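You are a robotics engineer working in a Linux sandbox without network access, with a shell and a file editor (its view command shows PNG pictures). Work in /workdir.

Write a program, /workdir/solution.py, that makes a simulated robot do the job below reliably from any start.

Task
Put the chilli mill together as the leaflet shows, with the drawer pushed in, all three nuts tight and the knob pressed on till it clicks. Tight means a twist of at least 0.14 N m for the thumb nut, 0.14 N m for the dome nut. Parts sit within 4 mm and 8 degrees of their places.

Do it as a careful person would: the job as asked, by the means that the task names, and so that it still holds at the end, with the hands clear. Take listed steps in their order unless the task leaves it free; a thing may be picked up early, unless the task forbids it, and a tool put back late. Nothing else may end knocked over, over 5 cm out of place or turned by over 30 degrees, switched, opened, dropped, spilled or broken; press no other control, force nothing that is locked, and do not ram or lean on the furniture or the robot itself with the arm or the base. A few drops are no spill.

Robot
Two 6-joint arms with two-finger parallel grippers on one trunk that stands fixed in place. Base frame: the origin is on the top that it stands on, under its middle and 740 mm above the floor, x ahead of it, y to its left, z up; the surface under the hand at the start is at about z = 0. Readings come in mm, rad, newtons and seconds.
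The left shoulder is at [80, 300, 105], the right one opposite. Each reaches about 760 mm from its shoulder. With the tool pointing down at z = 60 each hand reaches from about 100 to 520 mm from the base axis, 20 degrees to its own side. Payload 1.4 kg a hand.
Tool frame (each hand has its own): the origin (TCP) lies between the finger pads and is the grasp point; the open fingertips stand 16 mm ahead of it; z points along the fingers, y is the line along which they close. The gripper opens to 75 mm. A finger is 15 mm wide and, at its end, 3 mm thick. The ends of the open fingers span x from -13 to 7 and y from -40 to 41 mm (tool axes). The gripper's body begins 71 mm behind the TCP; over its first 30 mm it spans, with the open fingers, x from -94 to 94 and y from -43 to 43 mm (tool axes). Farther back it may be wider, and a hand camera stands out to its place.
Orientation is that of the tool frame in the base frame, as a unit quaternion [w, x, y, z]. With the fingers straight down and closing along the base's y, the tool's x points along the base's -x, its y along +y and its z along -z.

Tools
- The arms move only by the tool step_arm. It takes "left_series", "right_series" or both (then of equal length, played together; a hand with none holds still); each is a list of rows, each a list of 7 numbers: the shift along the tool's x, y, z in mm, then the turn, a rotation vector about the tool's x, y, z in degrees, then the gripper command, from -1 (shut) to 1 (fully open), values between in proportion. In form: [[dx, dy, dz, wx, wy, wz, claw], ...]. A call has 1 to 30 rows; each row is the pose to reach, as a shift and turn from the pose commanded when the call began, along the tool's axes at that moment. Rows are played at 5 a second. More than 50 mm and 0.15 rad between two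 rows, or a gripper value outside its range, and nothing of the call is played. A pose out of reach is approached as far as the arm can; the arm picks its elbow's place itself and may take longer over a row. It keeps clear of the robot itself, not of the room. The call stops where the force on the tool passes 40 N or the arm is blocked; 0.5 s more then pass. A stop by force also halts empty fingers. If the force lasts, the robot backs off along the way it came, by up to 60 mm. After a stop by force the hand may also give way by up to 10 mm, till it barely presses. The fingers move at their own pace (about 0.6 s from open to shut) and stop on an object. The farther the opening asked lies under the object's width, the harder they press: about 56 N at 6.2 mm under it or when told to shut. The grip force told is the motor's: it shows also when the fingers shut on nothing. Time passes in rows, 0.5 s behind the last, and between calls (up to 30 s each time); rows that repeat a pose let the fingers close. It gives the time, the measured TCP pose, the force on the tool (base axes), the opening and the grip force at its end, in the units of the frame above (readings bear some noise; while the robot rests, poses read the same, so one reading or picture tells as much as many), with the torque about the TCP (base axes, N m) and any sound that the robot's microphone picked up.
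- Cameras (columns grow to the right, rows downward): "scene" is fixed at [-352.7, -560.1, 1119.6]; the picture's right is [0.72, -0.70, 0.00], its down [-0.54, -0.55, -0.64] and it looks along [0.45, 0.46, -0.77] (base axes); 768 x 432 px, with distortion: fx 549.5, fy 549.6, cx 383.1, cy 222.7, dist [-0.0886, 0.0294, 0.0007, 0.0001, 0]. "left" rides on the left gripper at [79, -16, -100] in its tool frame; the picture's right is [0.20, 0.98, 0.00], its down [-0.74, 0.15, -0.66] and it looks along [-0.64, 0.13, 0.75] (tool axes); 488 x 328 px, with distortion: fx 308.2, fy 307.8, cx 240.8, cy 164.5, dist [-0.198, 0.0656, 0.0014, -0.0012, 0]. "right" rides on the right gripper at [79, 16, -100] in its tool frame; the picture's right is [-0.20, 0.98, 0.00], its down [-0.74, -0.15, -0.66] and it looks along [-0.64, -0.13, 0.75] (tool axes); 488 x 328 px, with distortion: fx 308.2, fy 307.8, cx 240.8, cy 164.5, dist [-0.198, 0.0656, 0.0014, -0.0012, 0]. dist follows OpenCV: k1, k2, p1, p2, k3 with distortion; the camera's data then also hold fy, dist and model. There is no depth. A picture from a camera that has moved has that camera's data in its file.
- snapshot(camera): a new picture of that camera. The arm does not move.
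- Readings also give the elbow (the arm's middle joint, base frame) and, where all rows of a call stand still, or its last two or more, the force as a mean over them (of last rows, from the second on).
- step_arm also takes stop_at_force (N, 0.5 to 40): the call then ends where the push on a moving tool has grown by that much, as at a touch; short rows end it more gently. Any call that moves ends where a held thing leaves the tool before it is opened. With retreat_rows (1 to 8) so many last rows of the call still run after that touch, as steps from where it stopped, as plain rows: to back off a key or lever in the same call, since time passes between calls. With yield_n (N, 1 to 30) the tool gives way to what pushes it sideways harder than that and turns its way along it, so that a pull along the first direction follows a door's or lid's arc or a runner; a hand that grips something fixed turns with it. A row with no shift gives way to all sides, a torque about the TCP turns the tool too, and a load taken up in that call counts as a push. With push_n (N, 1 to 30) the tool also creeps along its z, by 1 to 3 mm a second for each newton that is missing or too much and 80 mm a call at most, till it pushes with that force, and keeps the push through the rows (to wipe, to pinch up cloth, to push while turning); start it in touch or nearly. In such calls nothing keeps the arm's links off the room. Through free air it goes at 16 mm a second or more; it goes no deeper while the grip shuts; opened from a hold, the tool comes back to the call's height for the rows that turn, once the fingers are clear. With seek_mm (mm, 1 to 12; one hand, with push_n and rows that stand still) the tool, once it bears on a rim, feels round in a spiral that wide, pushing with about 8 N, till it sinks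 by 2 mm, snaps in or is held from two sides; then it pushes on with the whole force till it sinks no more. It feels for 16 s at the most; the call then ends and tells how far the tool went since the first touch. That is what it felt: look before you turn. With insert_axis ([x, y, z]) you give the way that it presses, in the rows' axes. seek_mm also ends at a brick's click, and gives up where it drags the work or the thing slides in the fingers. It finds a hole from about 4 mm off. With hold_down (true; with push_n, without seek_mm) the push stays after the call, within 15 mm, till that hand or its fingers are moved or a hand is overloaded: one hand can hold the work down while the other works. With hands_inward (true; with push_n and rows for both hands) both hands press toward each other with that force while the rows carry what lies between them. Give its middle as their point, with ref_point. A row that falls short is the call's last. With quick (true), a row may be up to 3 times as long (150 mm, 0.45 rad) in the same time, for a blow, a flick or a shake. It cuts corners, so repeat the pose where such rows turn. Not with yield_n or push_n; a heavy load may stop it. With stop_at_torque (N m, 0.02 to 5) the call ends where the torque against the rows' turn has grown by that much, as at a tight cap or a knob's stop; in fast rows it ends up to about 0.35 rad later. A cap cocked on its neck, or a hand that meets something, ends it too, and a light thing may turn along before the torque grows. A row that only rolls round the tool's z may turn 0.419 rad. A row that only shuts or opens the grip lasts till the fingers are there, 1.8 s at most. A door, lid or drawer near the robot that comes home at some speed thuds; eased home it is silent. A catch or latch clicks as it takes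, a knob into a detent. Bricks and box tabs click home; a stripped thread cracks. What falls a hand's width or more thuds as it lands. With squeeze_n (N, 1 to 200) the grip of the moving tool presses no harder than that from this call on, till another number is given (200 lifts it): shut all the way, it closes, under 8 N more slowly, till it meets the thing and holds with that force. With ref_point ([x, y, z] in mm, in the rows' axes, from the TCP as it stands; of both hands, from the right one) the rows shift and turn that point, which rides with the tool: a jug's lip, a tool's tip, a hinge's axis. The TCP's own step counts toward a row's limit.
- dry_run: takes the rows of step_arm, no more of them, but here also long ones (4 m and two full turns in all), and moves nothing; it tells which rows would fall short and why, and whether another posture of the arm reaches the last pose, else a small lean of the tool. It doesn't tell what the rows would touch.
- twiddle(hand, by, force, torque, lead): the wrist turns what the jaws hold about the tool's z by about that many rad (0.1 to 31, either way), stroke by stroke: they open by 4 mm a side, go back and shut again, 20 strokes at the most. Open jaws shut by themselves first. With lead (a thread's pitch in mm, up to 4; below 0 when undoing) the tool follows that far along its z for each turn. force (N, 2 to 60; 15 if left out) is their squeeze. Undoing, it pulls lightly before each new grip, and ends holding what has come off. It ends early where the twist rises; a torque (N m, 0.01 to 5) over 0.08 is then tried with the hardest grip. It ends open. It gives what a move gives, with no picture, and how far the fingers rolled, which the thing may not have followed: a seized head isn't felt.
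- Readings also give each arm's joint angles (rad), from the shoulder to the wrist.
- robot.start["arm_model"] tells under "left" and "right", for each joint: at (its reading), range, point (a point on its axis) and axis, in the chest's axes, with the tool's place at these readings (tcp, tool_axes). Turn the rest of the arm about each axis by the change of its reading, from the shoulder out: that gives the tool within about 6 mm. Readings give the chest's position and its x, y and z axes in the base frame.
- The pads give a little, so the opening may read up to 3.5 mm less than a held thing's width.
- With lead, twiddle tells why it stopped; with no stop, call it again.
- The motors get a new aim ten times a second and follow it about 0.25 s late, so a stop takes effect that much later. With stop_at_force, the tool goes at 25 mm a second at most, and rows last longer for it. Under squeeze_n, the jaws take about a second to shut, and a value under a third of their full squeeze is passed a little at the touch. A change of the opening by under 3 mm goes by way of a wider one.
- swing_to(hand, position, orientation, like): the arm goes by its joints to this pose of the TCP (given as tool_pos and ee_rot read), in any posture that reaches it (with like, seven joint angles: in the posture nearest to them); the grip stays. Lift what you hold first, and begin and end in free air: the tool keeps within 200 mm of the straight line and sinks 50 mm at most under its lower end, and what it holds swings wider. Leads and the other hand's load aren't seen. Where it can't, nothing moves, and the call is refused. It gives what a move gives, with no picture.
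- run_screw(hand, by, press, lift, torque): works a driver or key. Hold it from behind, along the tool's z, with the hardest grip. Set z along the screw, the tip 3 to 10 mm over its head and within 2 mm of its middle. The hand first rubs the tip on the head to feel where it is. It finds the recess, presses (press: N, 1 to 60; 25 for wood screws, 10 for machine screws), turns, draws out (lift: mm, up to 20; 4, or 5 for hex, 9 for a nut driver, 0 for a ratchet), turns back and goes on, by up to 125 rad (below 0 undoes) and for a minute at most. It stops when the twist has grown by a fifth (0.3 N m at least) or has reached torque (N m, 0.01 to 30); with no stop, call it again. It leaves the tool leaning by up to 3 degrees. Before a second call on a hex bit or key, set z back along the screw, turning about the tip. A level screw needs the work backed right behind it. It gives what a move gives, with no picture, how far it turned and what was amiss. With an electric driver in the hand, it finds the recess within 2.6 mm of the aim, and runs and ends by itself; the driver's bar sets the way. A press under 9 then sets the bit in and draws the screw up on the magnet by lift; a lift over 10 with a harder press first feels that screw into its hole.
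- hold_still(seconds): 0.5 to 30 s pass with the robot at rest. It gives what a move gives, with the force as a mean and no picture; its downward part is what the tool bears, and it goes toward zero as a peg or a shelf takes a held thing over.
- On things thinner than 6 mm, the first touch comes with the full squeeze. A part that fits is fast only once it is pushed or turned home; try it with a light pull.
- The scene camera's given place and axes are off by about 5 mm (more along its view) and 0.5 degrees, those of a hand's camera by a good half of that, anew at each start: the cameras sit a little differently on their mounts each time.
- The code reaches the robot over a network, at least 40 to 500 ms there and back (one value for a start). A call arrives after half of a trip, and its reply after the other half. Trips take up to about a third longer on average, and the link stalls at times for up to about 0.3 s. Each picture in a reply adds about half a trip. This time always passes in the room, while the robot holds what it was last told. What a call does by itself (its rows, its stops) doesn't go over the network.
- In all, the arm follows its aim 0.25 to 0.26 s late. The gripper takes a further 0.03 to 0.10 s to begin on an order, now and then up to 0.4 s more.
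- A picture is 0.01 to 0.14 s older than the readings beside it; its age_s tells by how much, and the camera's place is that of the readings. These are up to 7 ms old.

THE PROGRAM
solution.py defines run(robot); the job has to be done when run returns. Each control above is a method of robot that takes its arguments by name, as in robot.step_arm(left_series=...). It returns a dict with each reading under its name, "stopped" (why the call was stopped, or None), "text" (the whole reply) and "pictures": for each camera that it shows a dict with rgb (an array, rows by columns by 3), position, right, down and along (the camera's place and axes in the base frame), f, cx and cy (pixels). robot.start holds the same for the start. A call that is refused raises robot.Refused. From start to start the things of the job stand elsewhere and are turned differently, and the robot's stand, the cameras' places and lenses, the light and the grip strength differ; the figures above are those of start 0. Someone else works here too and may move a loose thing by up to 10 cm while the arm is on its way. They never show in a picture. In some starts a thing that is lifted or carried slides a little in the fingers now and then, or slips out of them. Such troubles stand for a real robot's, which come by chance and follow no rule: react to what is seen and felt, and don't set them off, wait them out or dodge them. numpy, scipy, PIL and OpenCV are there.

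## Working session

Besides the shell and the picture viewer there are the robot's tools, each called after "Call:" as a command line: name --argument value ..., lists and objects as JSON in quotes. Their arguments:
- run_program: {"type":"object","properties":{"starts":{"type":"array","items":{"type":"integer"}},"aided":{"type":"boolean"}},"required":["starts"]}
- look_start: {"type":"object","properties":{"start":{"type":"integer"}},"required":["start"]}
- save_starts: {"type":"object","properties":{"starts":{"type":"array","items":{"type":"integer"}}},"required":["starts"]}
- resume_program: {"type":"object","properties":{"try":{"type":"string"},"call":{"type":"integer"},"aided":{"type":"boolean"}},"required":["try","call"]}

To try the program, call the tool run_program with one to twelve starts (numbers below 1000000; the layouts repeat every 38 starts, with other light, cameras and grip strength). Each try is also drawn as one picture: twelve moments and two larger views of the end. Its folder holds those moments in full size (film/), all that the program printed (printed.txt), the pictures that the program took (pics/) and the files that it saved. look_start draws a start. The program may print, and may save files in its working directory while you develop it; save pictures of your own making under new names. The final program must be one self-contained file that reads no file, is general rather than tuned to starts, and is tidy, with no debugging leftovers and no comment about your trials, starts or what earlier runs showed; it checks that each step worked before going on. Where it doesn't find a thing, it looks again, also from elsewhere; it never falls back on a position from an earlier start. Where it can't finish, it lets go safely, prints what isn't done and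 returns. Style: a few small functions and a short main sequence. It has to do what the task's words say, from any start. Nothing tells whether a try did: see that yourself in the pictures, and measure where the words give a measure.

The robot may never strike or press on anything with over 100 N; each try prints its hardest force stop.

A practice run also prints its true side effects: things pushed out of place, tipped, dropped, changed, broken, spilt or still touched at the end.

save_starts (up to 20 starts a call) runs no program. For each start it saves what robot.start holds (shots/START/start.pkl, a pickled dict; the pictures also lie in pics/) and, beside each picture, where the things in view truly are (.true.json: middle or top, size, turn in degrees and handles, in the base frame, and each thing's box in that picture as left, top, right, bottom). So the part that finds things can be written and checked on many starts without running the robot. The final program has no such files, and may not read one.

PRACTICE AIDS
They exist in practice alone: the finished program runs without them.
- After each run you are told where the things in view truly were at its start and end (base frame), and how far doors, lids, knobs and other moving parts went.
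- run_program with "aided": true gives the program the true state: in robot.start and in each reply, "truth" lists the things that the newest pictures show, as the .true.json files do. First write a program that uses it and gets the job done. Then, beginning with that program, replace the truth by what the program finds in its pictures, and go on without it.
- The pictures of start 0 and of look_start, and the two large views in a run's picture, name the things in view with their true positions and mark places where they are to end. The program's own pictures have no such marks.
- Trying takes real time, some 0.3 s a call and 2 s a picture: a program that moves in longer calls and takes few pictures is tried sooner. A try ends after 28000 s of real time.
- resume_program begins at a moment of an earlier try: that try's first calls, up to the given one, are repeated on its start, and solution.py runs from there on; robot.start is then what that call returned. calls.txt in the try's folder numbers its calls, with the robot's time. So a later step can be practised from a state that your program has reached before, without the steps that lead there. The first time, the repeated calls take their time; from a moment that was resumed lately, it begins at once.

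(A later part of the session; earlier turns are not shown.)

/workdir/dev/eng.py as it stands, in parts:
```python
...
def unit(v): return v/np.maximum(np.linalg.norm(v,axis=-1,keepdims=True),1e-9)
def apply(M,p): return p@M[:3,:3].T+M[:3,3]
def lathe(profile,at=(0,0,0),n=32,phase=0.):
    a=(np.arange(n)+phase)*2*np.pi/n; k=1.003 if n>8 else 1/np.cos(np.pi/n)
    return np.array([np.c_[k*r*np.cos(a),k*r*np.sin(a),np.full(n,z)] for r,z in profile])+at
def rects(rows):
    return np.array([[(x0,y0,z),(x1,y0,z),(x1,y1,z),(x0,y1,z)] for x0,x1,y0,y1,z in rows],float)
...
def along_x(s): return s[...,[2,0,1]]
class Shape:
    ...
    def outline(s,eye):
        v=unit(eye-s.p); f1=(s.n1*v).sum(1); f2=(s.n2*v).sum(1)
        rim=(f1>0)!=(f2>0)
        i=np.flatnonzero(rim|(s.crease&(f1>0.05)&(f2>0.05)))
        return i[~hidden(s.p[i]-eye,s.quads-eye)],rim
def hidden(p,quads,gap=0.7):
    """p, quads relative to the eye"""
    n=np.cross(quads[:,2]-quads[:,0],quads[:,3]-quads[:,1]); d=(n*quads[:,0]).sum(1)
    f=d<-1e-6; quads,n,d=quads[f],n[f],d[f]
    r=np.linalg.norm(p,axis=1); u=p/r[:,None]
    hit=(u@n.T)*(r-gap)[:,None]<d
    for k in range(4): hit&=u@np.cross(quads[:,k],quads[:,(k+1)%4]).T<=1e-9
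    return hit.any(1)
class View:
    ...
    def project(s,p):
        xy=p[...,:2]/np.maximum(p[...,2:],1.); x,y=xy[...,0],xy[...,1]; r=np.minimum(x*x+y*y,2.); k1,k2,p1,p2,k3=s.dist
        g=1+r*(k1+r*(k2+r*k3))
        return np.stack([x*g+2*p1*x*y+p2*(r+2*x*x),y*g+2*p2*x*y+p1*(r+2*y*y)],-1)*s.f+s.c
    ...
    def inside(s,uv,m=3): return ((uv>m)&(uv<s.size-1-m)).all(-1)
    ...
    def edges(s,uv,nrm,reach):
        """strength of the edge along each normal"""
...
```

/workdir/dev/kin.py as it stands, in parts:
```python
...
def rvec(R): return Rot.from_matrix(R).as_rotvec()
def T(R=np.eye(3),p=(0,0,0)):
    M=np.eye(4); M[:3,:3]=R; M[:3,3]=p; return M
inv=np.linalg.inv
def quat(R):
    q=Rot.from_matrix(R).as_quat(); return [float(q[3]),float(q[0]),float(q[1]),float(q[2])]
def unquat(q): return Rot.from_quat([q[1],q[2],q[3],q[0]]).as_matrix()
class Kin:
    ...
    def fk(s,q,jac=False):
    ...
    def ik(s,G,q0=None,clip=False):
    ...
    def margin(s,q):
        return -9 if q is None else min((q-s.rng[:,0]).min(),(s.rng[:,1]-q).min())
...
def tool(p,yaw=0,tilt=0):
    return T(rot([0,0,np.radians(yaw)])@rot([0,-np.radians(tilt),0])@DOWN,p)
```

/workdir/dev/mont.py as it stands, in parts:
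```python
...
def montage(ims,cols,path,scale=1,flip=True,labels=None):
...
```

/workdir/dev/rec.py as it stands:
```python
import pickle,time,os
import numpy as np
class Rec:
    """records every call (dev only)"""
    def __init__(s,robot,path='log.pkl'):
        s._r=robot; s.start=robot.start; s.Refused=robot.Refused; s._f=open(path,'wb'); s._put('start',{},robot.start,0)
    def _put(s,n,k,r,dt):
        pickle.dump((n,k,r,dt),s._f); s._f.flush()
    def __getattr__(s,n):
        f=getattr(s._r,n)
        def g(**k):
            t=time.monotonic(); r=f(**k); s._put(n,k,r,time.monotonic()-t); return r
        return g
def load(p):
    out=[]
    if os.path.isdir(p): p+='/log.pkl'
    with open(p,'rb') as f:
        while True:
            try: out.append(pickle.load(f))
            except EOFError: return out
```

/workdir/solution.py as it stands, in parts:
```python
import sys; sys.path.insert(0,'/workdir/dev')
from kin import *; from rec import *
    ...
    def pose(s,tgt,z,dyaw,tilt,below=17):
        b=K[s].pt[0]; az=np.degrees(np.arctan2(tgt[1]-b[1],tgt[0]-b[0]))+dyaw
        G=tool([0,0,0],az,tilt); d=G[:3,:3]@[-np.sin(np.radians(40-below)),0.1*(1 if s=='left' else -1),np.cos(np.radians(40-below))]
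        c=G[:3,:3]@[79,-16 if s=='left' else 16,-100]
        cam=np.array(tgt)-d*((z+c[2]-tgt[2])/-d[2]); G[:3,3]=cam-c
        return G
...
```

```bash
cd /workdir; cat > dev/bundle.py <<'E'
import sys,glob,pickle; sys.path.insert(0,'/workdir/dev')
from rec import *; from mont import *; from eng import *
np.set_printoptions(precision=2,suppress=True,linewidth=170)
def views(*runs):
    V=[]
    for run in runs:
        last=None
        for n,k,r,dt in load(run):
            if 'left_tool_pos' in r:
                last=r; lastk=k
            if n!='start':
              for s,p in r.get('pictures',{}).items():
                v=View(p); v.side=s; v.r=last; v.k=lastk; V.append(v)
    return V
def finger_masks(V):
    for s in('left','right'):
        S=np.array([v.rgb.mean(2) for v in V if v.side==s]); m=(np.percentile(S,90,axis=0)<120).astype(np.uint8)
        n,lab=cv2.connectedComponents(m); m=np.isin(lab,[l for l in np.unique(lab[-3]) if l]).astype(np.uint8)
        m=cv2.dilate(m,np.ones((9,9)))
        for v in V:
            if v.side==s: v.mask=m
def twist(x): return T(rot(x[:3]/100),x[3:6])
def visible(v,shape,M,others=()):
    """M: shape -> camera"""
    eye=inv(M)[:3,3]; i,rim=shape.outline(eye); p=apply(M,shape.p[i]); uv=v.project(p)
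    ok=v.inside(uv)&(p[:,2]>20); i,p,uv=i[ok],p[ok],uv[ok]
    if hasattr(v,'mask'):
        ok=v.mask[uv[:,1].round().astype(int),uv[:,0].round().astype(int)]==0; i,p,uv=i[ok],p[ok],uv[ok]
    for q in others:
        ok=~hidden(p,q); i,p,uv=i[ok],p[ok],uv[ok]
    t=unit(v.project(p+.1*shape.t[i]@M[:3,:3].T)-uv)
    return i,uv,t[:,::-1]*[1,-1]
def match(v,uv,n,sig):
    pos,g=v.edges(uv,n,int(np.ceil(2.5*sig+.5)))
    w=np.minimum(g,3)*np.exp(-.5*(pos/(1.3*sig))**2); j=w.argmax(1); k=np.arange(len(j))
    return pos[k,j],np.minimum(g[k,j]/1.5,1)**2
def draw(v,items,crop=None,k=1,gamma=.7):
    im=(255*(v.rgb/255.)**gamma).astype(np.uint8); o=np.zeros(2)
    if crop is not None:
        c,h=crop; o=np.clip(np.round(c-h),0,v.size-2*h).astype(int); im=im[o[1]:o[1]+2*h,o[0]:o[0]+2*h]
    im=cv2.resize(im,None,fx=k,fy=k,interpolation=cv2.INTER_CUBIC)
    for uv in items:
        for p in ((uv-o+.5)*k-.5).round().astype(int):
            if 0<=p[0]<im.shape[1] and 0<=p[1]<im.shape[0]: im[p[1],p[0]]=(0,255,0)
    return im
E
cat > /tmp/case.py <<'E'
import sys; sys.path.insert(0,'/workdir/dev')
from bundle import *
V=views('/workdir/runs/004_start3','/workdir/runs/005_start3'); finger_masks(V)
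par=dict(tx0=-49.4,tx1=61.2,ty=81,tz=88,tz0=81,px=6,pw=18.4,oy=29.5,oz0=30,oz1=67.4,bx0=-49.3,bx1=59.6,by=79.8,lx=-68.4,pz=18,sy=67,sz=108,sr=3,hr=15.5,fx0=-70,fx1=70,fy=90,sx=6)
def case(x,counts=None):
    g=type('g',(),dict(zip(par,x)))
    plate=rects([(g.bx0+.1,g.bx1-.1,-g.by+.1,g.by-.1,g.tz0),(g.tx0,g.tx1,-g.ty,g.ty,g.tz0),(g.tx0,g.tx1,-g.ty,g.ty,g.tz),(g.px-g.pw,g.px+g.pw,-g.pw,g.pw,g.tz),(g.px-g.pw,g.px+g.pw,-g.pw,g.pw,g.tz0),(g.px-1,g.px+1,-1,1,g.tz0)])
    body=along_x(rects([(-g.oy,g.oy,g.oz0,g.oz1,g.bx0+60),(-g.oy,g.oy,g.oz0,g.oz1,g.bx0),(-g.by,g.by,g.oz0-.01,g.tz0-.01,g.bx0),(-g.by,g.by,g.oz0-.01,g.tz0-.01,g.bx1),(0,0,50,50,g.bx1)]))
    base=box(g.lx,g.bx1,-g.by,g.by,g.pz,g.oz0)
    foot=rects([(g.fx0+d,g.fx1-d,-g.fy+d,g.fy-d,z) for d,z in[(9,10),(3,10),(.9,10.9),(0,13),(0,g.pz-3),(.9,g.pz-.9),(3,g.pz),(20,g.pz)]])
    studs=[lathe([(g.sr+1,g.tz),(g.sr,g.tz),(g.sr,g.sz-1),(g.sr-1,g.sz),(0,g.sz)],(g.sx,s*g.sy,0),16) for s in(1,-1)]
    hole=lathe([(g.hr+1,g.tz0+.02),(g.hr,g.tz0+.02),(g.hr,g.tz0-.5)],(g.px,0,0))
    board=rects([(-135,185,-380,380,0),(-135,185,-380,380,10),(0,0,0,0,10)])
    return Shape(plate,body,base,foot,*studs,hole,board,step=3,counts=counts)
if __name__=='__main__':
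    x=np.array(list(par.values()),float); W=T(p=[310,10,0]); S=case(x)
    use=[]
    for k,v in enumerate(V):
        # coarse: image shift search, then edges
        M=inv(v.pose)@W; i,uv,n=visible(v,S,M); top=(S.p[i,2]>75).sum()
        if top<45: continue
        best=None; rng=np.random.default_rng(0)
        for tr in range(8):
            M=twist(rng.normal(0,1,6)*[2,2,2,2,2,2]*(tr>0))@inv(v.pose)@W; M0=inv(v.pose)@W
            for sig in(10,8,6,4,3,2,1.5,1,1):
                i,uv,n=visible(v,S,M); d,w=match(v,uv,n,sig); p=apply(M,S.p[i])
                Jm=np.stack([((v.project(apply(twist(e*.01),p))-uv)*n).sum(1)/.01 for e in np.eye(6)],1)
                w=w/(1+(d/sig)**2); D=M@inv(M0); x0=np.r_[rvec(D[:3,:3])*100,D[:3,3]]
                M=twist(np.linalg.solve(Jm.T*w@Jm+np.eye(6)*.05*sig**2,Jm.T@(w*d)-x0*.05*sig**2))@M
            if best is None or w.sum()>best[0]: best=(w.sum(),M,len(w))
        v.M=best[1]; use.append(k)
    for it,sig in enumerate((2,1.5,1.2,1,.8,.7,.6,.6,.5,.5)):
        S=case(x); dS=[(case(x+e*.001,S.counts).p-S.p)/.001 for e in np.eye(len(x))]
        N=len(x)+6*len(use); H=np.zeros((N,N)); b=np.zeros(N); rs=[]
        for a,k in enumerate(use):
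            v=V[k]; M=v.M; i,uv,n=visible(v,S,M); d,w=match(v,uv,n,sig); p=apply(M,S.p[i])
            G=np.stack([((v.project(p+e*.01)-uv)*n).sum(1)/.01 for e in np.eye(3)],1)
            Jm=np.zeros((len(i),N)); Jm[:,len(x)+6*a:len(x)+6*a+6]=np.c_[np.cross(p,G)/100,G]
            Jm[:,:len(x)]=np.stack([((q[i]@M[:3,:3].T)*G).sum(1) for q in dS],1)
            w=w/(1+(d/sig)**2); H+=Jm.T*w@Jm; b+=Jm.T@(w*d); v.q=(len(w),w.sum(),np.sqrt((w*d*d).sum()/w.sum())); v.uv=uv
        dx=np.linalg.solve(H+np.eye(N)*.05,b); x+=dx[:len(x)]
        for a,k in enumerate(use): V[k].M=twist(dx[len(x)+6*a:][:6])@V[k].M
    print(dict(zip(par,x.round(2).tolist())))
    out={}
    for k in use:
        v=V[k]; C=W@inv(v.M); D=inv(v.pose)@C; tl=T(unquat(v.r[v.side+'_ee_rot']),v.r[v.side+'_tool_pos']); tt=C@inv(v.pose)@tl
        print(k,v.side,np.array(v.q),'tcp err',tt[:3,3]-tl[:3,3],'rot(tool)',np.degrees(rvec(tl[:3,:3].T@tt[:3,:3])),'q',np.array(v.r[v.side+'_joint angles'])[J]); out[k]=(C,v.q)
    pickle.dump(out,open('/tmp/cams.pkl','wb'))
    montage([draw(V[k],[V[k].uv],k=1) for k in use[::3]][:12],3,'/tmp/a.png',labels=use[::3])
E
time python3 /tmp/case.py
```

```text
{'tx0': -49.43, 'tx1': 62.05, 'ty': 81.31, 'tz': 90.05, 'tz0': 82.72, 'px': 5.8, 'pw': 18.8, 'oy': 29.5, 'oz0': 32.12, 'oz1': 70.72, 'bx0': -49.17, 'bx1': 61.05, 'by': 79.91, 'lx': -67.9, 'pz': 17.55, 'sy': 66.44, 'sz': 108.58, 'sr': 2.79, 'hr': 14.32, 'fx0': -68.19, 'fx1': 71.5, 'fy': 91.04, 'sx': 6.12}
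0 left [642.   437.22   0.29] tcp err [ 0.79 -0.19 -1.09] rot(tool) [ 0.68 -0.36 -0.8 ] q [ 0.85  0.42  1.09  1.43  1.56 -0.  ]
1 left [531.   392.07   0.22] tcp err [-0.53  3.37 -1.7 ] rot(tool) [ 0.64  0.52 -0.25] q [0.87 0.34 1.23 1.39 1.68 0.47]
2 left [648.   449.73   0.25] tcp err [-2.51  2.77 -2.06] rot(tool) [ 0.48  0.62 -0.41] q [0.94 0.3  1.28 1.38 1.82 0.88]
3 left [584.   462.22   0.23] tcp err [1.85 0.75 0.45] rot(tool) [ 0.34 -0.39 -1.28] q [ 0.82  0.33  1.22  1.38  1.45 -0.56]
4 left [916.   612.22   0.3 ] tcp err [ 0.65  2.21 -0.11] rot(tool) [ 0.78 -0.24 -0.18] q [ 0.84  0.12  1.39  1.31  1.54 -0.07]
5 left [849.   596.12   0.28] tcp err [-2.82  0.84 -0.42] rot(tool) [ 0.73  0.2  -0.18] q [ 1.02 -0.05  1.45  1.33  1.74  0.41]
6 left [832.   607.48   0.27] tcp err [1.29 1.33 3.04] rot(tool) [ 0.11 -0.67 -1.06] q [ 0.62 -0.    1.41  1.4   1.32 -0.64]
7 left [979.   514.4    0.38] tcp err [-1.95  3.18 -1.35] rot(tool) [ 0.46 -0.12 -0.17] q [ 0.83 -0.27  1.87  1.    1.52 -0.07]
8 left [760.   550.29   0.27] tcp err [-5.15  2.09 -3.81] rot(tool) [0.46 0.85 0.14] q [1.22 0.01 1.59 1.23 2.07 0.99]
9 left [778.   562.5    0.26] tcp err [1.81 2.67 1.36] rot(tool) [-0.03 -0.48 -1.25] q [ 0.53 -0.05  1.66  1.17  1.14 -0.77]
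10 right [639.   495.64   0.25] tcp err [-0.71  6.33 -3.44] rot(tool) [ 1.78 -1.16 -0.69] q [ 0.89  0.5   0.98  1.46  1.56 -0.  ]
11 right [540.   427.93   0.2 ] tcp err [-0.02  2.68 -3.96] rot(tool) [ 1.19 -1.35 -0.65] q [0.9  0.41 1.14 1.41 1.68 0.46]
12 right [648.   470.93   0.23] tcp err [-1.81  3.18 -3.58] rot(tool) [ 0.25 -1.57 -0.76] q [0.97 0.36 1.21 1.39 1.82 0.87]
13 right [579.   462.76   0.22] tcp err [ 0.07  5.51 -1.76] rot(tool) [ 2.39  0.39 -0.15] q [ 0.85  0.4   1.11  1.41  1.44 -0.56]
14 right [876.   678.1    0.24] tcp err [ 0.61  3.79 -1.12] rot(tool) [ 1.74 -0.76 -0.92] q [ 0.87  0.18  1.31  1.32  1.54 -0.08]
15 right [765.   576.41   0.23] tcp err [-2.    4.86 -0.73] rot(tool) [ 0.92 -1.41 -0.76] q [1.04 0.   1.39 1.33 1.74 0.4 ]
16 right [820.   628.43   0.25] tcp err [ 1.47  3.16 -0.02] rot(tool) [ 2.53  0.33 -0.08] q [ 0.67  0.06  1.34  1.4   1.32 -0.62]
17 right [902.   612.98   0.28] tcp err [-0.35  2.38 -0.72] rot(tool) [ 1.55 -0.42 -1.11] q [ 0.87 -0.22  1.83  0.97  1.52 -0.07]
18 right [720.   552.24   0.24] tcp err [-4.07  6.11 -1.63] rot(tool) [-0.38 -1.44 -0.83] q [1.24 0.06 1.54 1.22 2.06 0.97]
19 right [771.   602.88   0.23] tcp err [ 1.51  2.87 -0.89] rot(tool) [ 2.33  0.94 -0.35] q [ 0.58  0.01  1.61  1.16  1.15 -0.75]
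20 right [652.   538.97   0.2 ] tcp err [0.99 2.22 0.01] rot(tool) [ 1.71  0.79 -1.4 ] q [ 0.37 -0.2   1.72  1.16  0.93 -0.86]
21 right [654.   531.01   0.21] tcp err [ 1.13  2.35 -0.05] rot(tool) [ 1.72  0.78 -1.42] q [ 0.37 -0.2   1.72  1.16  0.93 -0.86]
22 right [655.   537.79   0.21] tcp err [ 1.11  2.3  -0.06] rot(tool) [ 1.71  0.78 -1.41] q [ 0.37 -0.2   1.72  1.16  0.93 -0.86]
28 left [287.   261.65   0.14] tcp err [4.16 4.41 1.64] rot(tool) [ 1.08 -0.97 -1.28] q [ 0.41  0.4   1.18  1.36  1.52 -0.15]
29 left [402.   300.61   0.22] tcp err [-1.59  4.43  1.49] rot(tool) [ 0.73 -0.43 -0.54] q [ 0.37 -0.1   1.82  0.87  1.46 -0.17]
31 left [613.   427.7    0.27] tcp err [2.43 2.85 1.81] rot(tool) [-0.01 -0.96 -1.52] q [ 0.33  0.16  1.5   1.18  1.29 -0.75]
32 left [439.   292.3    0.28] tcp err [2.14 4.58 1.83] rot(tool) [ 0.97 -0.77 -1.29] q [ 0.42  0.35  1.32  1.36  1.53 -0.17]
34 left [602.   235.24   0.37] tcp err [-7.24 -0.38  4.95] rot(tool) [-2.82  1.25 -2.45] q [ 1.2   0.08  1.99  1.16  1.56 -0.01]
35 left [824.   440.95   0.34] tcp err [ 1.09  3.19 -3.89] rot(tool) [ 0.64  0.17 -0.28] q [ 1.19 -0.43  2.38  0.87  1.56  0.  ]
36 left [535.   313.05   0.31] tcp err [ 2.81  2.1  -3.55] rot(tool) [ 0.57 -0.83 -1.33] q [ 1.23 -0.23  2.26  0.93  1.51 -0.41]
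37 left [868.   505.52   0.31] tcp err [-3.33  4.   -2.3 ] rot(tool) [-0.07  0.02 -0.86] q [1.04 0.25 1.48 1.35 1.78 1.17]
38 left [816.   469.52   0.33] tcp err [-1.54  4.45 -3.26] rot(tool) [ 0.18  0.49 -1.09] q [1.08 0.17 1.61 1.21 1.75 0.8 ]
39 left [873.   351.95   0.49] tcp err [-0.3   1.99 -3.09] rot(tool) [ 0.18  0.22 -0.62] q [0.9  0.3  1.46 1.35 1.61 1.22]
40 left [466.   266.04   0.33] tcp err [ 2.06  2.52 -4.4 ] rot(tool) [ 0.42 -0.38 -0.93] q [1.16 0.41 1.57 1.15 1.58 0.01]
41 left [690.   290.4    0.44] tcp err [ 0.62  7.1  -4.51] rot(tool) [ 0.44  0.74 -0.11] q [ 1.15 -0.02  2.1   0.68  1.58  0.01]
42 left [443.   240.06   0.31] tcp err [ 4.03  2.29 -4.27] rot(tool) [ 0.07 -0.36 -1.31] q [ 1.17  0.21  1.81  0.9   1.54 -0.28]
43 left [210.   183.92   0.15] tcp err [ 4.37  3.76 -1.51] rot(tool) [ 0.92 -0.44 -1.13] q [ 0.66  0.77  0.79  1.44  1.53 -0.17]
44 left [404.   276.09   0.28] tcp err [ 2.62 -3.39 -2.8 ] rot(tool) [-1.22 -1.14 -1.67] q [ 0.66  0.77  0.76  1.49  1.5  -0.62]
53 right [767.   289.12   0.54] tcp err [ 1.63 -1.77  2.32] rot(tool) [1.12 1.52 0.97] q [ 0.03 -0.52  2.42  0.97  1.27 -0.7 ]
55 right [684.   377.68   0.39] tcp err [ 1.41  5.73 -4.04] rot(tool) [ 1.19 -0.78 -0.66] q [1.22 0.09 1.98 1.08 1.58 0.01]
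56 right [957.   547.74   0.35] tcp err [ 2.6   6.91 -2.92] rot(tool) [ 1.84 -0.8  -0.77] q [ 1.2  -0.39  2.4   0.74  1.57  0.01]
60 right [199.   155.85   0.17] tcp err [ 0.16  7.02 -2.44] rot(tool) [-0.39 -3.09 -3.08] q [ 0.71  0.7   1.06  1.07  1.48 -0.29]
real	0m56.750s
user	1m48.638s
sys	0m2.209s
```

View /tmp/a.png

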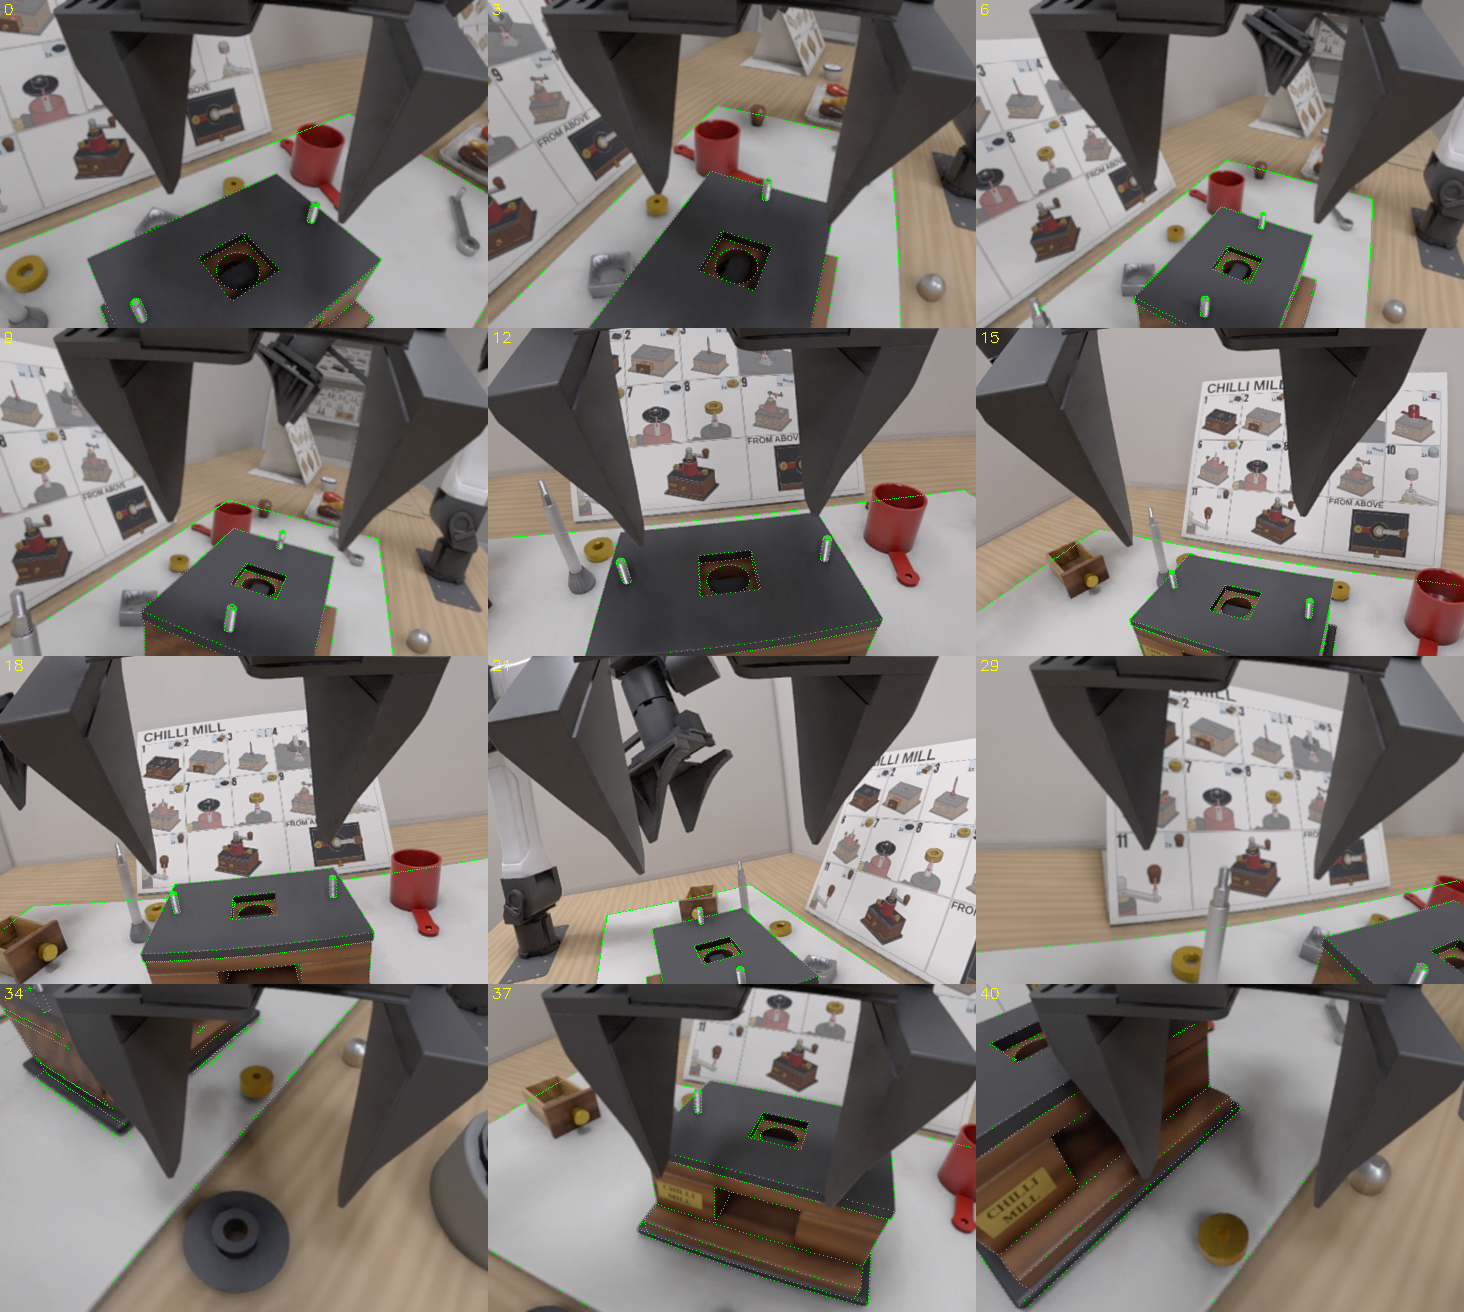

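```bash
cd /workdir; export OMP_NUM_THREADS=1 OPENBLAS_NUM_THREADS=1; cat > /tmp/t.py <<'E'
import sys; sys.path.insert(0,'/workdir/dev')
from bundle import *
from scipy.optimize import least_squares
cams=pickle.load(open('/tmp/cams.pkl','rb'))
D=[];k=0;moves=[]
for run in('/workdir/runs/004_start3','/workdir/runs/005_start3'):
    L=load(run); K={s:Kin(L[0][2],s) for s in('left','right')}; q={s:K[s].at for s in K}; dq={}
    for n,kw,r,dt in L[1:]:
        if n=='swing_to':
            s=kw['hand']; qn=np.array(r[s+'_joint angles'])[J]; dq[s]=qn-q[s]; q[s]=qn; last=r
            qc=K[s].ik(T(unquat(kw['orientation']),kw['position']),qn); moves.append((s,qn,qc,dq[s]))
        if n=='snapshot':
            s=kw['camera']; v=View(r['pictures'][s]); tl=T(unquat(last[s+'_ee_rot']),last[s+'_tool_pos'])
            if k in cams and cams[k][1][2]<.34 and k not in(60,44,21,22): D.append((s,q[s],dq[s],v.pose,cams[k][0],k))
            if k%12==0: e=inv(K[s].fk(q[s]))@tl; print('fk vs reading',e[:3,3],np.degrees(rvec(e[:3,:3])),'mount',(inv(tl)@v.pose)[:3,3])
            k+=1
for s in K:
    M=[m for m in moves if m[0]==s]; E=np.array([m[1]-m[2] for m in M]); S=np.array([m[3] for m in M])
    for j in range(6):
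        a=E[S[:,j]>.05,j]*1000; b=E[S[:,j]<-.05,j]*1000
        print(s,j,'up %.1f+-%.1f down %.1f+-%.1f mrad'%(a.mean(),a.std(),b.mean(),b.std()))
for s in K:
  d=[x for x in D if x[0]==s]; k=K[s]
  for useb,useg in((0,0),(1,0),(0,1),(1,1)):
    def res(x):
        o=[]
        for _,q,dq,C0,C,_ in d:
            F,Jc=k.fk(q,True); g=Jc[2]/300
            P=k.fk(q+(x[:6]+useb*x[12:18]*np.clip(dq/.02,-1,1)+useg*x[18:24]*g)/1000)@twist(x[6:12])@inv(F)@C0
            e=inv(P@inv(C0)@F)@C@inv(C0)@F; o.append(np.r_[e[:3,3],rvec(e[:3,:3])*150])
        return np.r_[np.ravel(o),x[:6]/60,x[6:9]/.8,x[9:12]/6,x[12:]/60]
    r=least_squares(res,np.zeros(24)); print(s,useb,useg,'rms',r.fun[:-24].reshape(-1,6).std(0),'\n   off',r.x[:6],'mount',r.x[6:12],'\n   back',r.x[12:18],'sag',r.x[18:])
E
python3 /tmp/t.py
```

```text
fk vs reading [-0.18  0.02 -0.03] [0.05 0.02 0.01] mount [  79.81  -16.35 -102.08]
fk vs reading [ 0.27 -0.01 -0.34] [ 0.03 -0.04 -0.06] mount [  77.38   17.24 -100.32]
fk vs reading [-0.   -0.18  0.44] [0.02 0.04 0.03] mount [  79.13  -13.56 -100.69]
fk vs reading [-0.22 -0.06 -0.27] [0.07 0.   0.07] mount [  79.85  -15.46 -100.82]
fk vs reading [ 0.11 -0.36  0.2 ] [0.11 0.02 0.17] mount [ 76.7   19.11 -99.71]
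fk vs reading [-0.14  0.16 -0.12] [-0.07  0.01  0.07] mount [ 78.2   14.   -99.87]
left 0 up -5.1+-4.3 down 3.0+-4.2 mrad
left 1 up -13.9+-4.9 down 10.7+-12.1 mrad
left 2 up -21.0+-5.3 down 23.8+-9.1 mrad
left 3 up -36.8+-9.4 down 38.7+-11.3 mrad
left 4 up -36.7+-9.7 down 35.7+-9.4 mrad
left 5 up -54.7+-18.4 down 58.6+-17.0 mrad
right 0 up -2.3+-7.0 down 6.2+-3.9 mrad
right 1 up -10.6+-4.9 down 11.6+-13.2 mrad
right 2 up -18.2+-9.7 down 23.9+-8.3 mrad
right 3 up -38.9+-13.7 down 27.6+-30.1 mrad
right 4 up -33.8+-11.0 down 32.5+-15.1 mrad
right 5 up -55.2+-22.9 down 57.8+-26.4 mrad
left 0 0 rms [0.92 1.63 2.25 0.66 0.78 1.27] 
   off [ -5.71  -3.42  24.92 -23.3  -18.64   9.28] mount [-0.56 -0.28 -0.05  0.43  4.25 -4.65] 
   back [0. 0. 0. 0. 0. 0.] sag [0. 0. 0. 0. 0. 0.]
left 1 0 rms [0.99 1.48 2.17 0.49 0.62 0.89] 
   off [ -6.95  -3.02  21.83 -21.15 -19.27   5.86] mount [-0.47 -0.31 -0.04  0.81  3.51 -4.19] 
   back [-1.63  1.83  1.92 -1.36 -4.79 -7.73] sag [0. 0. 0. 0. 0. 0.]
left 0 1 rms [0.87 1.67 1.77 0.68 0.67 1.22] 
   off [ -5.28   3.33  66.48 -23.43 -18.63   9.58] mount [-0.57 -0.5  -0.05  0.33  4.42 -4.16] 
   back [ 0. -0. -0.  0. -0. -0.] sag [  0.     5.48  50.42 -59.72 -52.17  -1.67]
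left 1 1 rms [0.91 1.45 1.7  0.47 0.57 0.91] 
   off [ -6.08   4.22  72.88 -23.89 -18.47   6.54] mount [-0.4  -0.48 -0.04  0.72  3.66 -4.46] 
   back [-2.12 -0.22  1.13 -2.36 -4.54 -7.6 ] sag [  0.     5.37  57.93 -53.63 -37.97   0.95]
right 0 0 rms [0.92 1.25 1.47 0.94 0.6  1.27] 
   off [ 20.96  -0.75   9.69 -24.99  24.28   6.83] mount [ 1.29  0.31  0.02  1.1  -0.68 -0.47] 
   back [0. 0. 0. 0. 0. 0.] sag [0. 0. 0. 0. 0. 0.]
right 1 0 rms [0.95 1.04 1.53 0.6  0.51 0.87] 
   off [ 20.53  -2.58   7.94 -24.3   24.45   7.29] mount [ 1.28  0.49  0.02  1.3  -0.63  0.67] 
   back [ 0.95  1.07 -0.11 -2.56 -1.03 -7.  ] sag [0. 0. 0. 0. 0. 0.]
right 0 1 rms [0.75 1.28 0.78 0.72 0.65 1.25] 
   off [ 22.91 -39.34  -3.1  -18.17  25.8    8.83] mount [ 1.13  0.06  0.02  0.86 -1.15  1.55] 
   back [-0. -0. -0. -0. -0.  0.] sag [  0.   -35.12  -6.37 -13.54 -53.56   1.  ]
right 1 1 rms [0.82 1.08 0.76 0.49 0.61 0.84] 
   off [ 22.33 -42.63   4.85 -22.02  25.75   9.21] mount [ 1.12  0.44  0.03  1.06 -1.12  2.14] 
   back [ 1.61 -0.57 -0.78 -2.95  0.28 -6.5 ] sag [  0.   -34.73  -0.8  -15.25 -41.41  -5.02]
```

```bash
cd /workdir; export OMP_NUM_THREADS=1 OPENBLAS_NUM_THREADS=1; python3 - <<'E'
s=open('/tmp/t.py').read()
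s=s.replace("""            qc=K[s].ik(T(unquat(kw['orientation']),kw['position']),qn); moves.append((s,qn,qc,dq[s]))""","""            qc=K[s].ik(T(unquat(kw['orientation']),kw['position']),qn)""")
s=s.replace("""            if k in cams""","""            mt=inv(K[s].home)@View(L[0][2]['pictures'][s]).pose; q2=K[s].ik(v.pose@inv(mt),q[s]); dq[s]=dq[s]+q2-q[s]; q[s]=q2; moves.append((s,q2,qc,dq[s]))
            if k in cams""")
s=s.replace("            if k%12==0:","            if 0:")
open('/tmp/t.py','w').write(s)
E
python3 /tmp/t.py
```

```text
left 0 up -4.9+-5.1 down 3.9+-3.5 mrad
left 1 up -14.1+-4.6 down 17.4+-6.7 mrad
left 2 up -17.7+-4.0 down 25.3+-6.6 mrad
left 3 up -30.4+-5.9 down 32.8+-7.9 mrad
left 4 up -31.0+-6.8 down 29.1+-7.5 mrad
left 5 up -46.9+-6.0 down 43.3+-11.8 mrad
right 0 up -4.2+-7.4 down -28.0+-84.6 mrad
right 1 up -10.4+-5.3 down -4.7+-73.0 mrad
right 2 up 2.8+-67.2 down 26.1+-4.7 mrad
right 3 up -25.5+-5.6 down 21.0+-23.8 mrad
right 4 up -27.5+-5.8 down -23.2+-126.5 mrad
right 5 up -47.2+-5.4 down 52.3+-10.7 mrad
left 0 0 rms [0.9  1.62 2.24 0.67 0.78 1.26] 
   off [ -5.82  -3.59  25.36 -23.61 -18.63   9.16] mount [-0.55 -0.28 -0.05  0.39  4.21 -4.71] 
   back [0. 0. 0. 0. 0. 0.] sag [0. 0. 0. 0. 0. 0.]
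left 1 0 rms [0.98 1.47 2.17 0.49 0.6  0.88] 
   off [ -6.94  -3.07  22.11 -21.14 -19.25   5.67] mount [-0.47 -0.34 -0.04  0.73  3.5  -4.24] 
   back [-1.78  1.77  1.79 -1.43 -4.9  -7.77] sag [0. 0. 0. 0. 0. 0.]
left 0 1 rms [0.86 1.65 1.77 0.68 0.66 1.21] 
   off [ -5.39   2.87  66.04 -23.61 -18.59   9.45] mount [-0.56 -0.5  -0.05  0.31  4.38 -4.19] 
   back [ 0. -0. -0.  0. -0.  0.] sag [ -0.     5.17  49.59 -59.02 -50.07  -2.88]
left 1 1 rms [0.9  1.43 1.7  0.46 0.55 0.9 ] 
   off [ -6.04   4.08  73.22 -23.81 -18.38   6.35] mount [-0.4  -0.52 -0.04  0.64  3.64 -4.51] 
   back [-2.31 -0.32  1.17 -2.37 -4.63 -7.67] sag [  0.     5.21  58.03 -52.95 -39.24   1.24]
right 0 0 rms [0.94 1.25 1.48 0.93 0.61 1.29] 
   off [ 21.08  -1.2   10.34 -25.33  24.34   6.83] mount [ 1.29  0.33  0.02  1.01 -0.73 -0.46] 
   back [0. 0. 0. 0. 0. 0.] sag [0. 0. 0. 0. 0. 0.]
right 1 0 rms [0.98 1.06 1.53 0.59 0.54 0.89] 
   off [ 20.67  -2.38   7.61 -24.28  24.27   7.29] mount [ 1.31  0.5   0.02  1.34 -0.71  0.65] 
   back [ 0.64  1.59  0.74 -1.6  -1.13 -7.25] sag [0. 0. 0. 0. 0. 0.]
right 0 1 rms [0.76 1.29 0.77 0.71 0.64 1.26] 
   off [ 22.93 -39.86  -1.45 -18.53  25.71   8.73] mount [ 1.14  0.05  0.02  0.82 -1.18  1.54] 
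   back [-0.  0. -0. -0.  0.  0.] sag [  0.   -35.48  -4.88 -15.21 -51.84   1.76]
right 1 1 rms [0.85 1.1  0.76 0.47 0.63 0.86] 
   off [ 22.4  -42.25   6.37 -22.45  25.5    9.15] mount [ 1.16  0.43  0.03  1.1  -1.19  1.94] 
   back [ 1.22  0.04  0.12 -1.98  0.12 -6.81] sag [ -0.   -34.72   0.66 -14.63 -39.18  -2.08]
```

```bash
cd /workdir; export OMP_NUM_THREADS=1 OPENBLAS_NUM_THREADS=1; cat > /tmp/z.py <<'E'
import sys,glob; sys.path.insert(0,'/workdir/dev')
from rec import *; from mont import *; from eng import *
L=load('/workdir/runs/005_start3')
P=[list(r['pictures'].values())[0] for n,k,r,dt in L if n=='snapshot']
def zoom(i,x,y,h):
    x0=int(np.clip(x-h,0,488-2*h)); y0=int(np.clip(y-h,0,328-2*h))
    im=P[i]['rgb'][::-1,::-1][y0:y0+2*h,x0:x0+2*h].astype(float)
    return cv2.resize((255*(im/255)**0.6).astype(np.uint8),(380,380),interpolation=cv2.INTER_CUBIC)
Z=[(13,375,215,80),(10,240,235,45),(6,438,255,45),(9,240,235,45),(15,236,250,60),(14,236,255,60),(21,253,232,35),(13,241,255,40),(36,252,262,35),(38,236,245,45),(39,92,205,45),(40,248,258,45),(24,258,260,45),(24,450,255,50),(30,190,295,35),(33,320,245,40)]
montage([zoom(*z) for z in Z],4,'/tmp/a.png',flip=False,labels=[z[0] for z in Z])
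E
python3 /tmp/z.py
```

```text
(no output)
```

View /tmp/a.png

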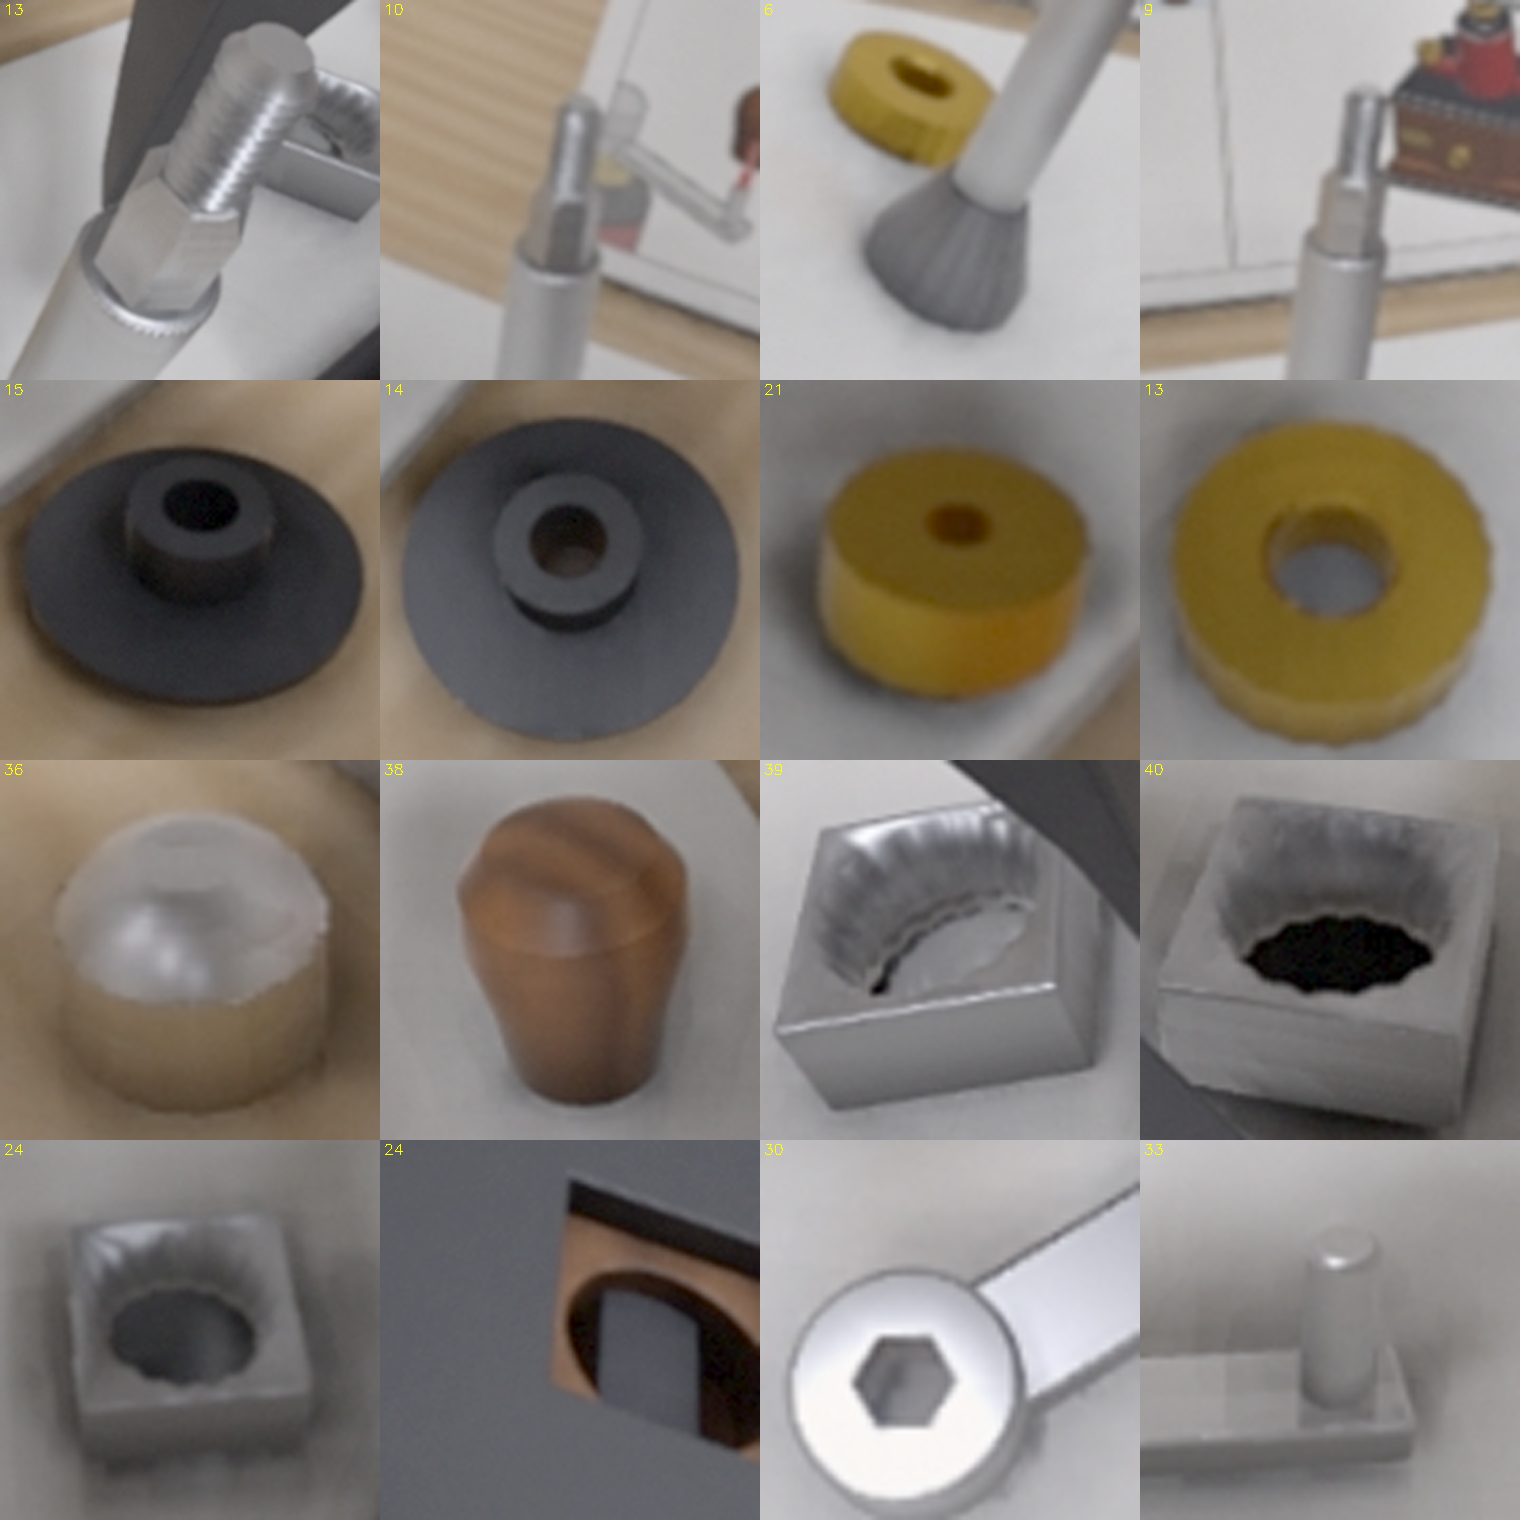

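```bash
cd /workdir; cat > solution.py <<'E'
import os; os.environ['OPENBLAS_NUM_THREADS']='1'
import sys; sys.path.insert(0,'/workdir/dev')
from kin import *; from rec import *
np.set_printoptions(precision=1,suppress=True,linewidth=170)
LAG=np.array([4.5,15,21,30,30,46])/1000
def run(robot):
    robot=Rec(robot)
    K={s:Kin(robot.start,s) for s in('left','right')}; cmd={}; Q={s:K[s].at for s in K}
    def read(r):
        for s in K: Q[s]=K[s].ik(T(unquat(r[s+'_ee_rot']),r[s+'_tool_pos']),np.array(r[s+'_joint angles'])[J])*.5+.5*np.array(r[s+'_joint angles'])[J]
        return r
    def swing(s,G):
        q=K[s].ik(G)
        if K[s].margin(q)<0.01: print('no ik',G[:3,3]); return None
        try: r=robot.swing_to(hand=s,position=G[:3,3].tolist(),orientation=quat(G[:3,:3])); cmd[s]=G; return read(r)
        except robot.Refused as e: print('refused',G[:3,3],e)
    def step(s,Gs,claw=1):
        rows=[]
        for G in Gs:
            D=inv(cmd[s])@G; rows.append([*D[:3,3],*np.degrees(rvec(D[:3,:3])),claw])
        cmd[s]=G
        return read(robot.step_arm(**{s+'_series':np.array(rows).tolist()}))
    for s,sg in(('left',1),('right',-1)):
        swing(s,tool([330,260*sg,120],-25*sg,5))
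        for c in(1,.5,0,-.3,-.6,-1,1):
            r=step(s,[cmd[s]],c); print(s,c,r[s+'_width'],r['time'])
        swing(s,tool([330,260*sg,200],-25*sg,25))
    for G in (tool([270,120,215],-100,20),tool([260,100,215],-50,20),tool([280,100,215],-10,20),tool([280,100,215],15,25),tool([280,100,215],-60,70)):
        swing('right',tool([270,-90,225],85,50))
        if swing('left',G): read(robot.hold_still(seconds=.5)); robot.snapshot(camera='right')
    swing('right',tool([380,-292,200],0,25))
    s='left'; k=K[s]; G0=tool([316,10,215],-45,32); r=swing(s,G0); qc=k.ik(G0)
    print('after swing',(Q[s]-qc)*1000,r['time'])
    for i in range(4): r=read(robot.hold_still(seconds=.5 if i<3 else 3)); print('  hold',(Q[s]-qc)*1000,r['time'])
    rng=np.random.default_rng(0)
    for mode in('swing','step'):
      for size in(10,3,1):
        for i in range(5):
            G=k.fk(Q[s]); G[:3,3]+=rng.normal(0,size,3)/1.5; G[2,3]=max(G[2,3],200); qt=k.ik(G,Q[s]); d=qt-Q[s]
            qc=qt+LAG*np.sign(d); t0=r['time']
            if mode=='swing': r=swing(s,k.fk(qc)); e=(Q[s]-qt)*1000; t1=r['time']; r=read(robot.hold_still(seconds=.5))
            else: r=step(s,[k.fk(qc)]); e=0; t1=r['time']
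            print(mode,size,'want',d*1000,'err',(Q[s]-qt)*1000,'tcp err',k.fk(Q[s])[:3,3]-G[:3,3],'early',e,round(t1-t0,1),r[s+'_contact_force'])
E
```

```text
(no output)
```

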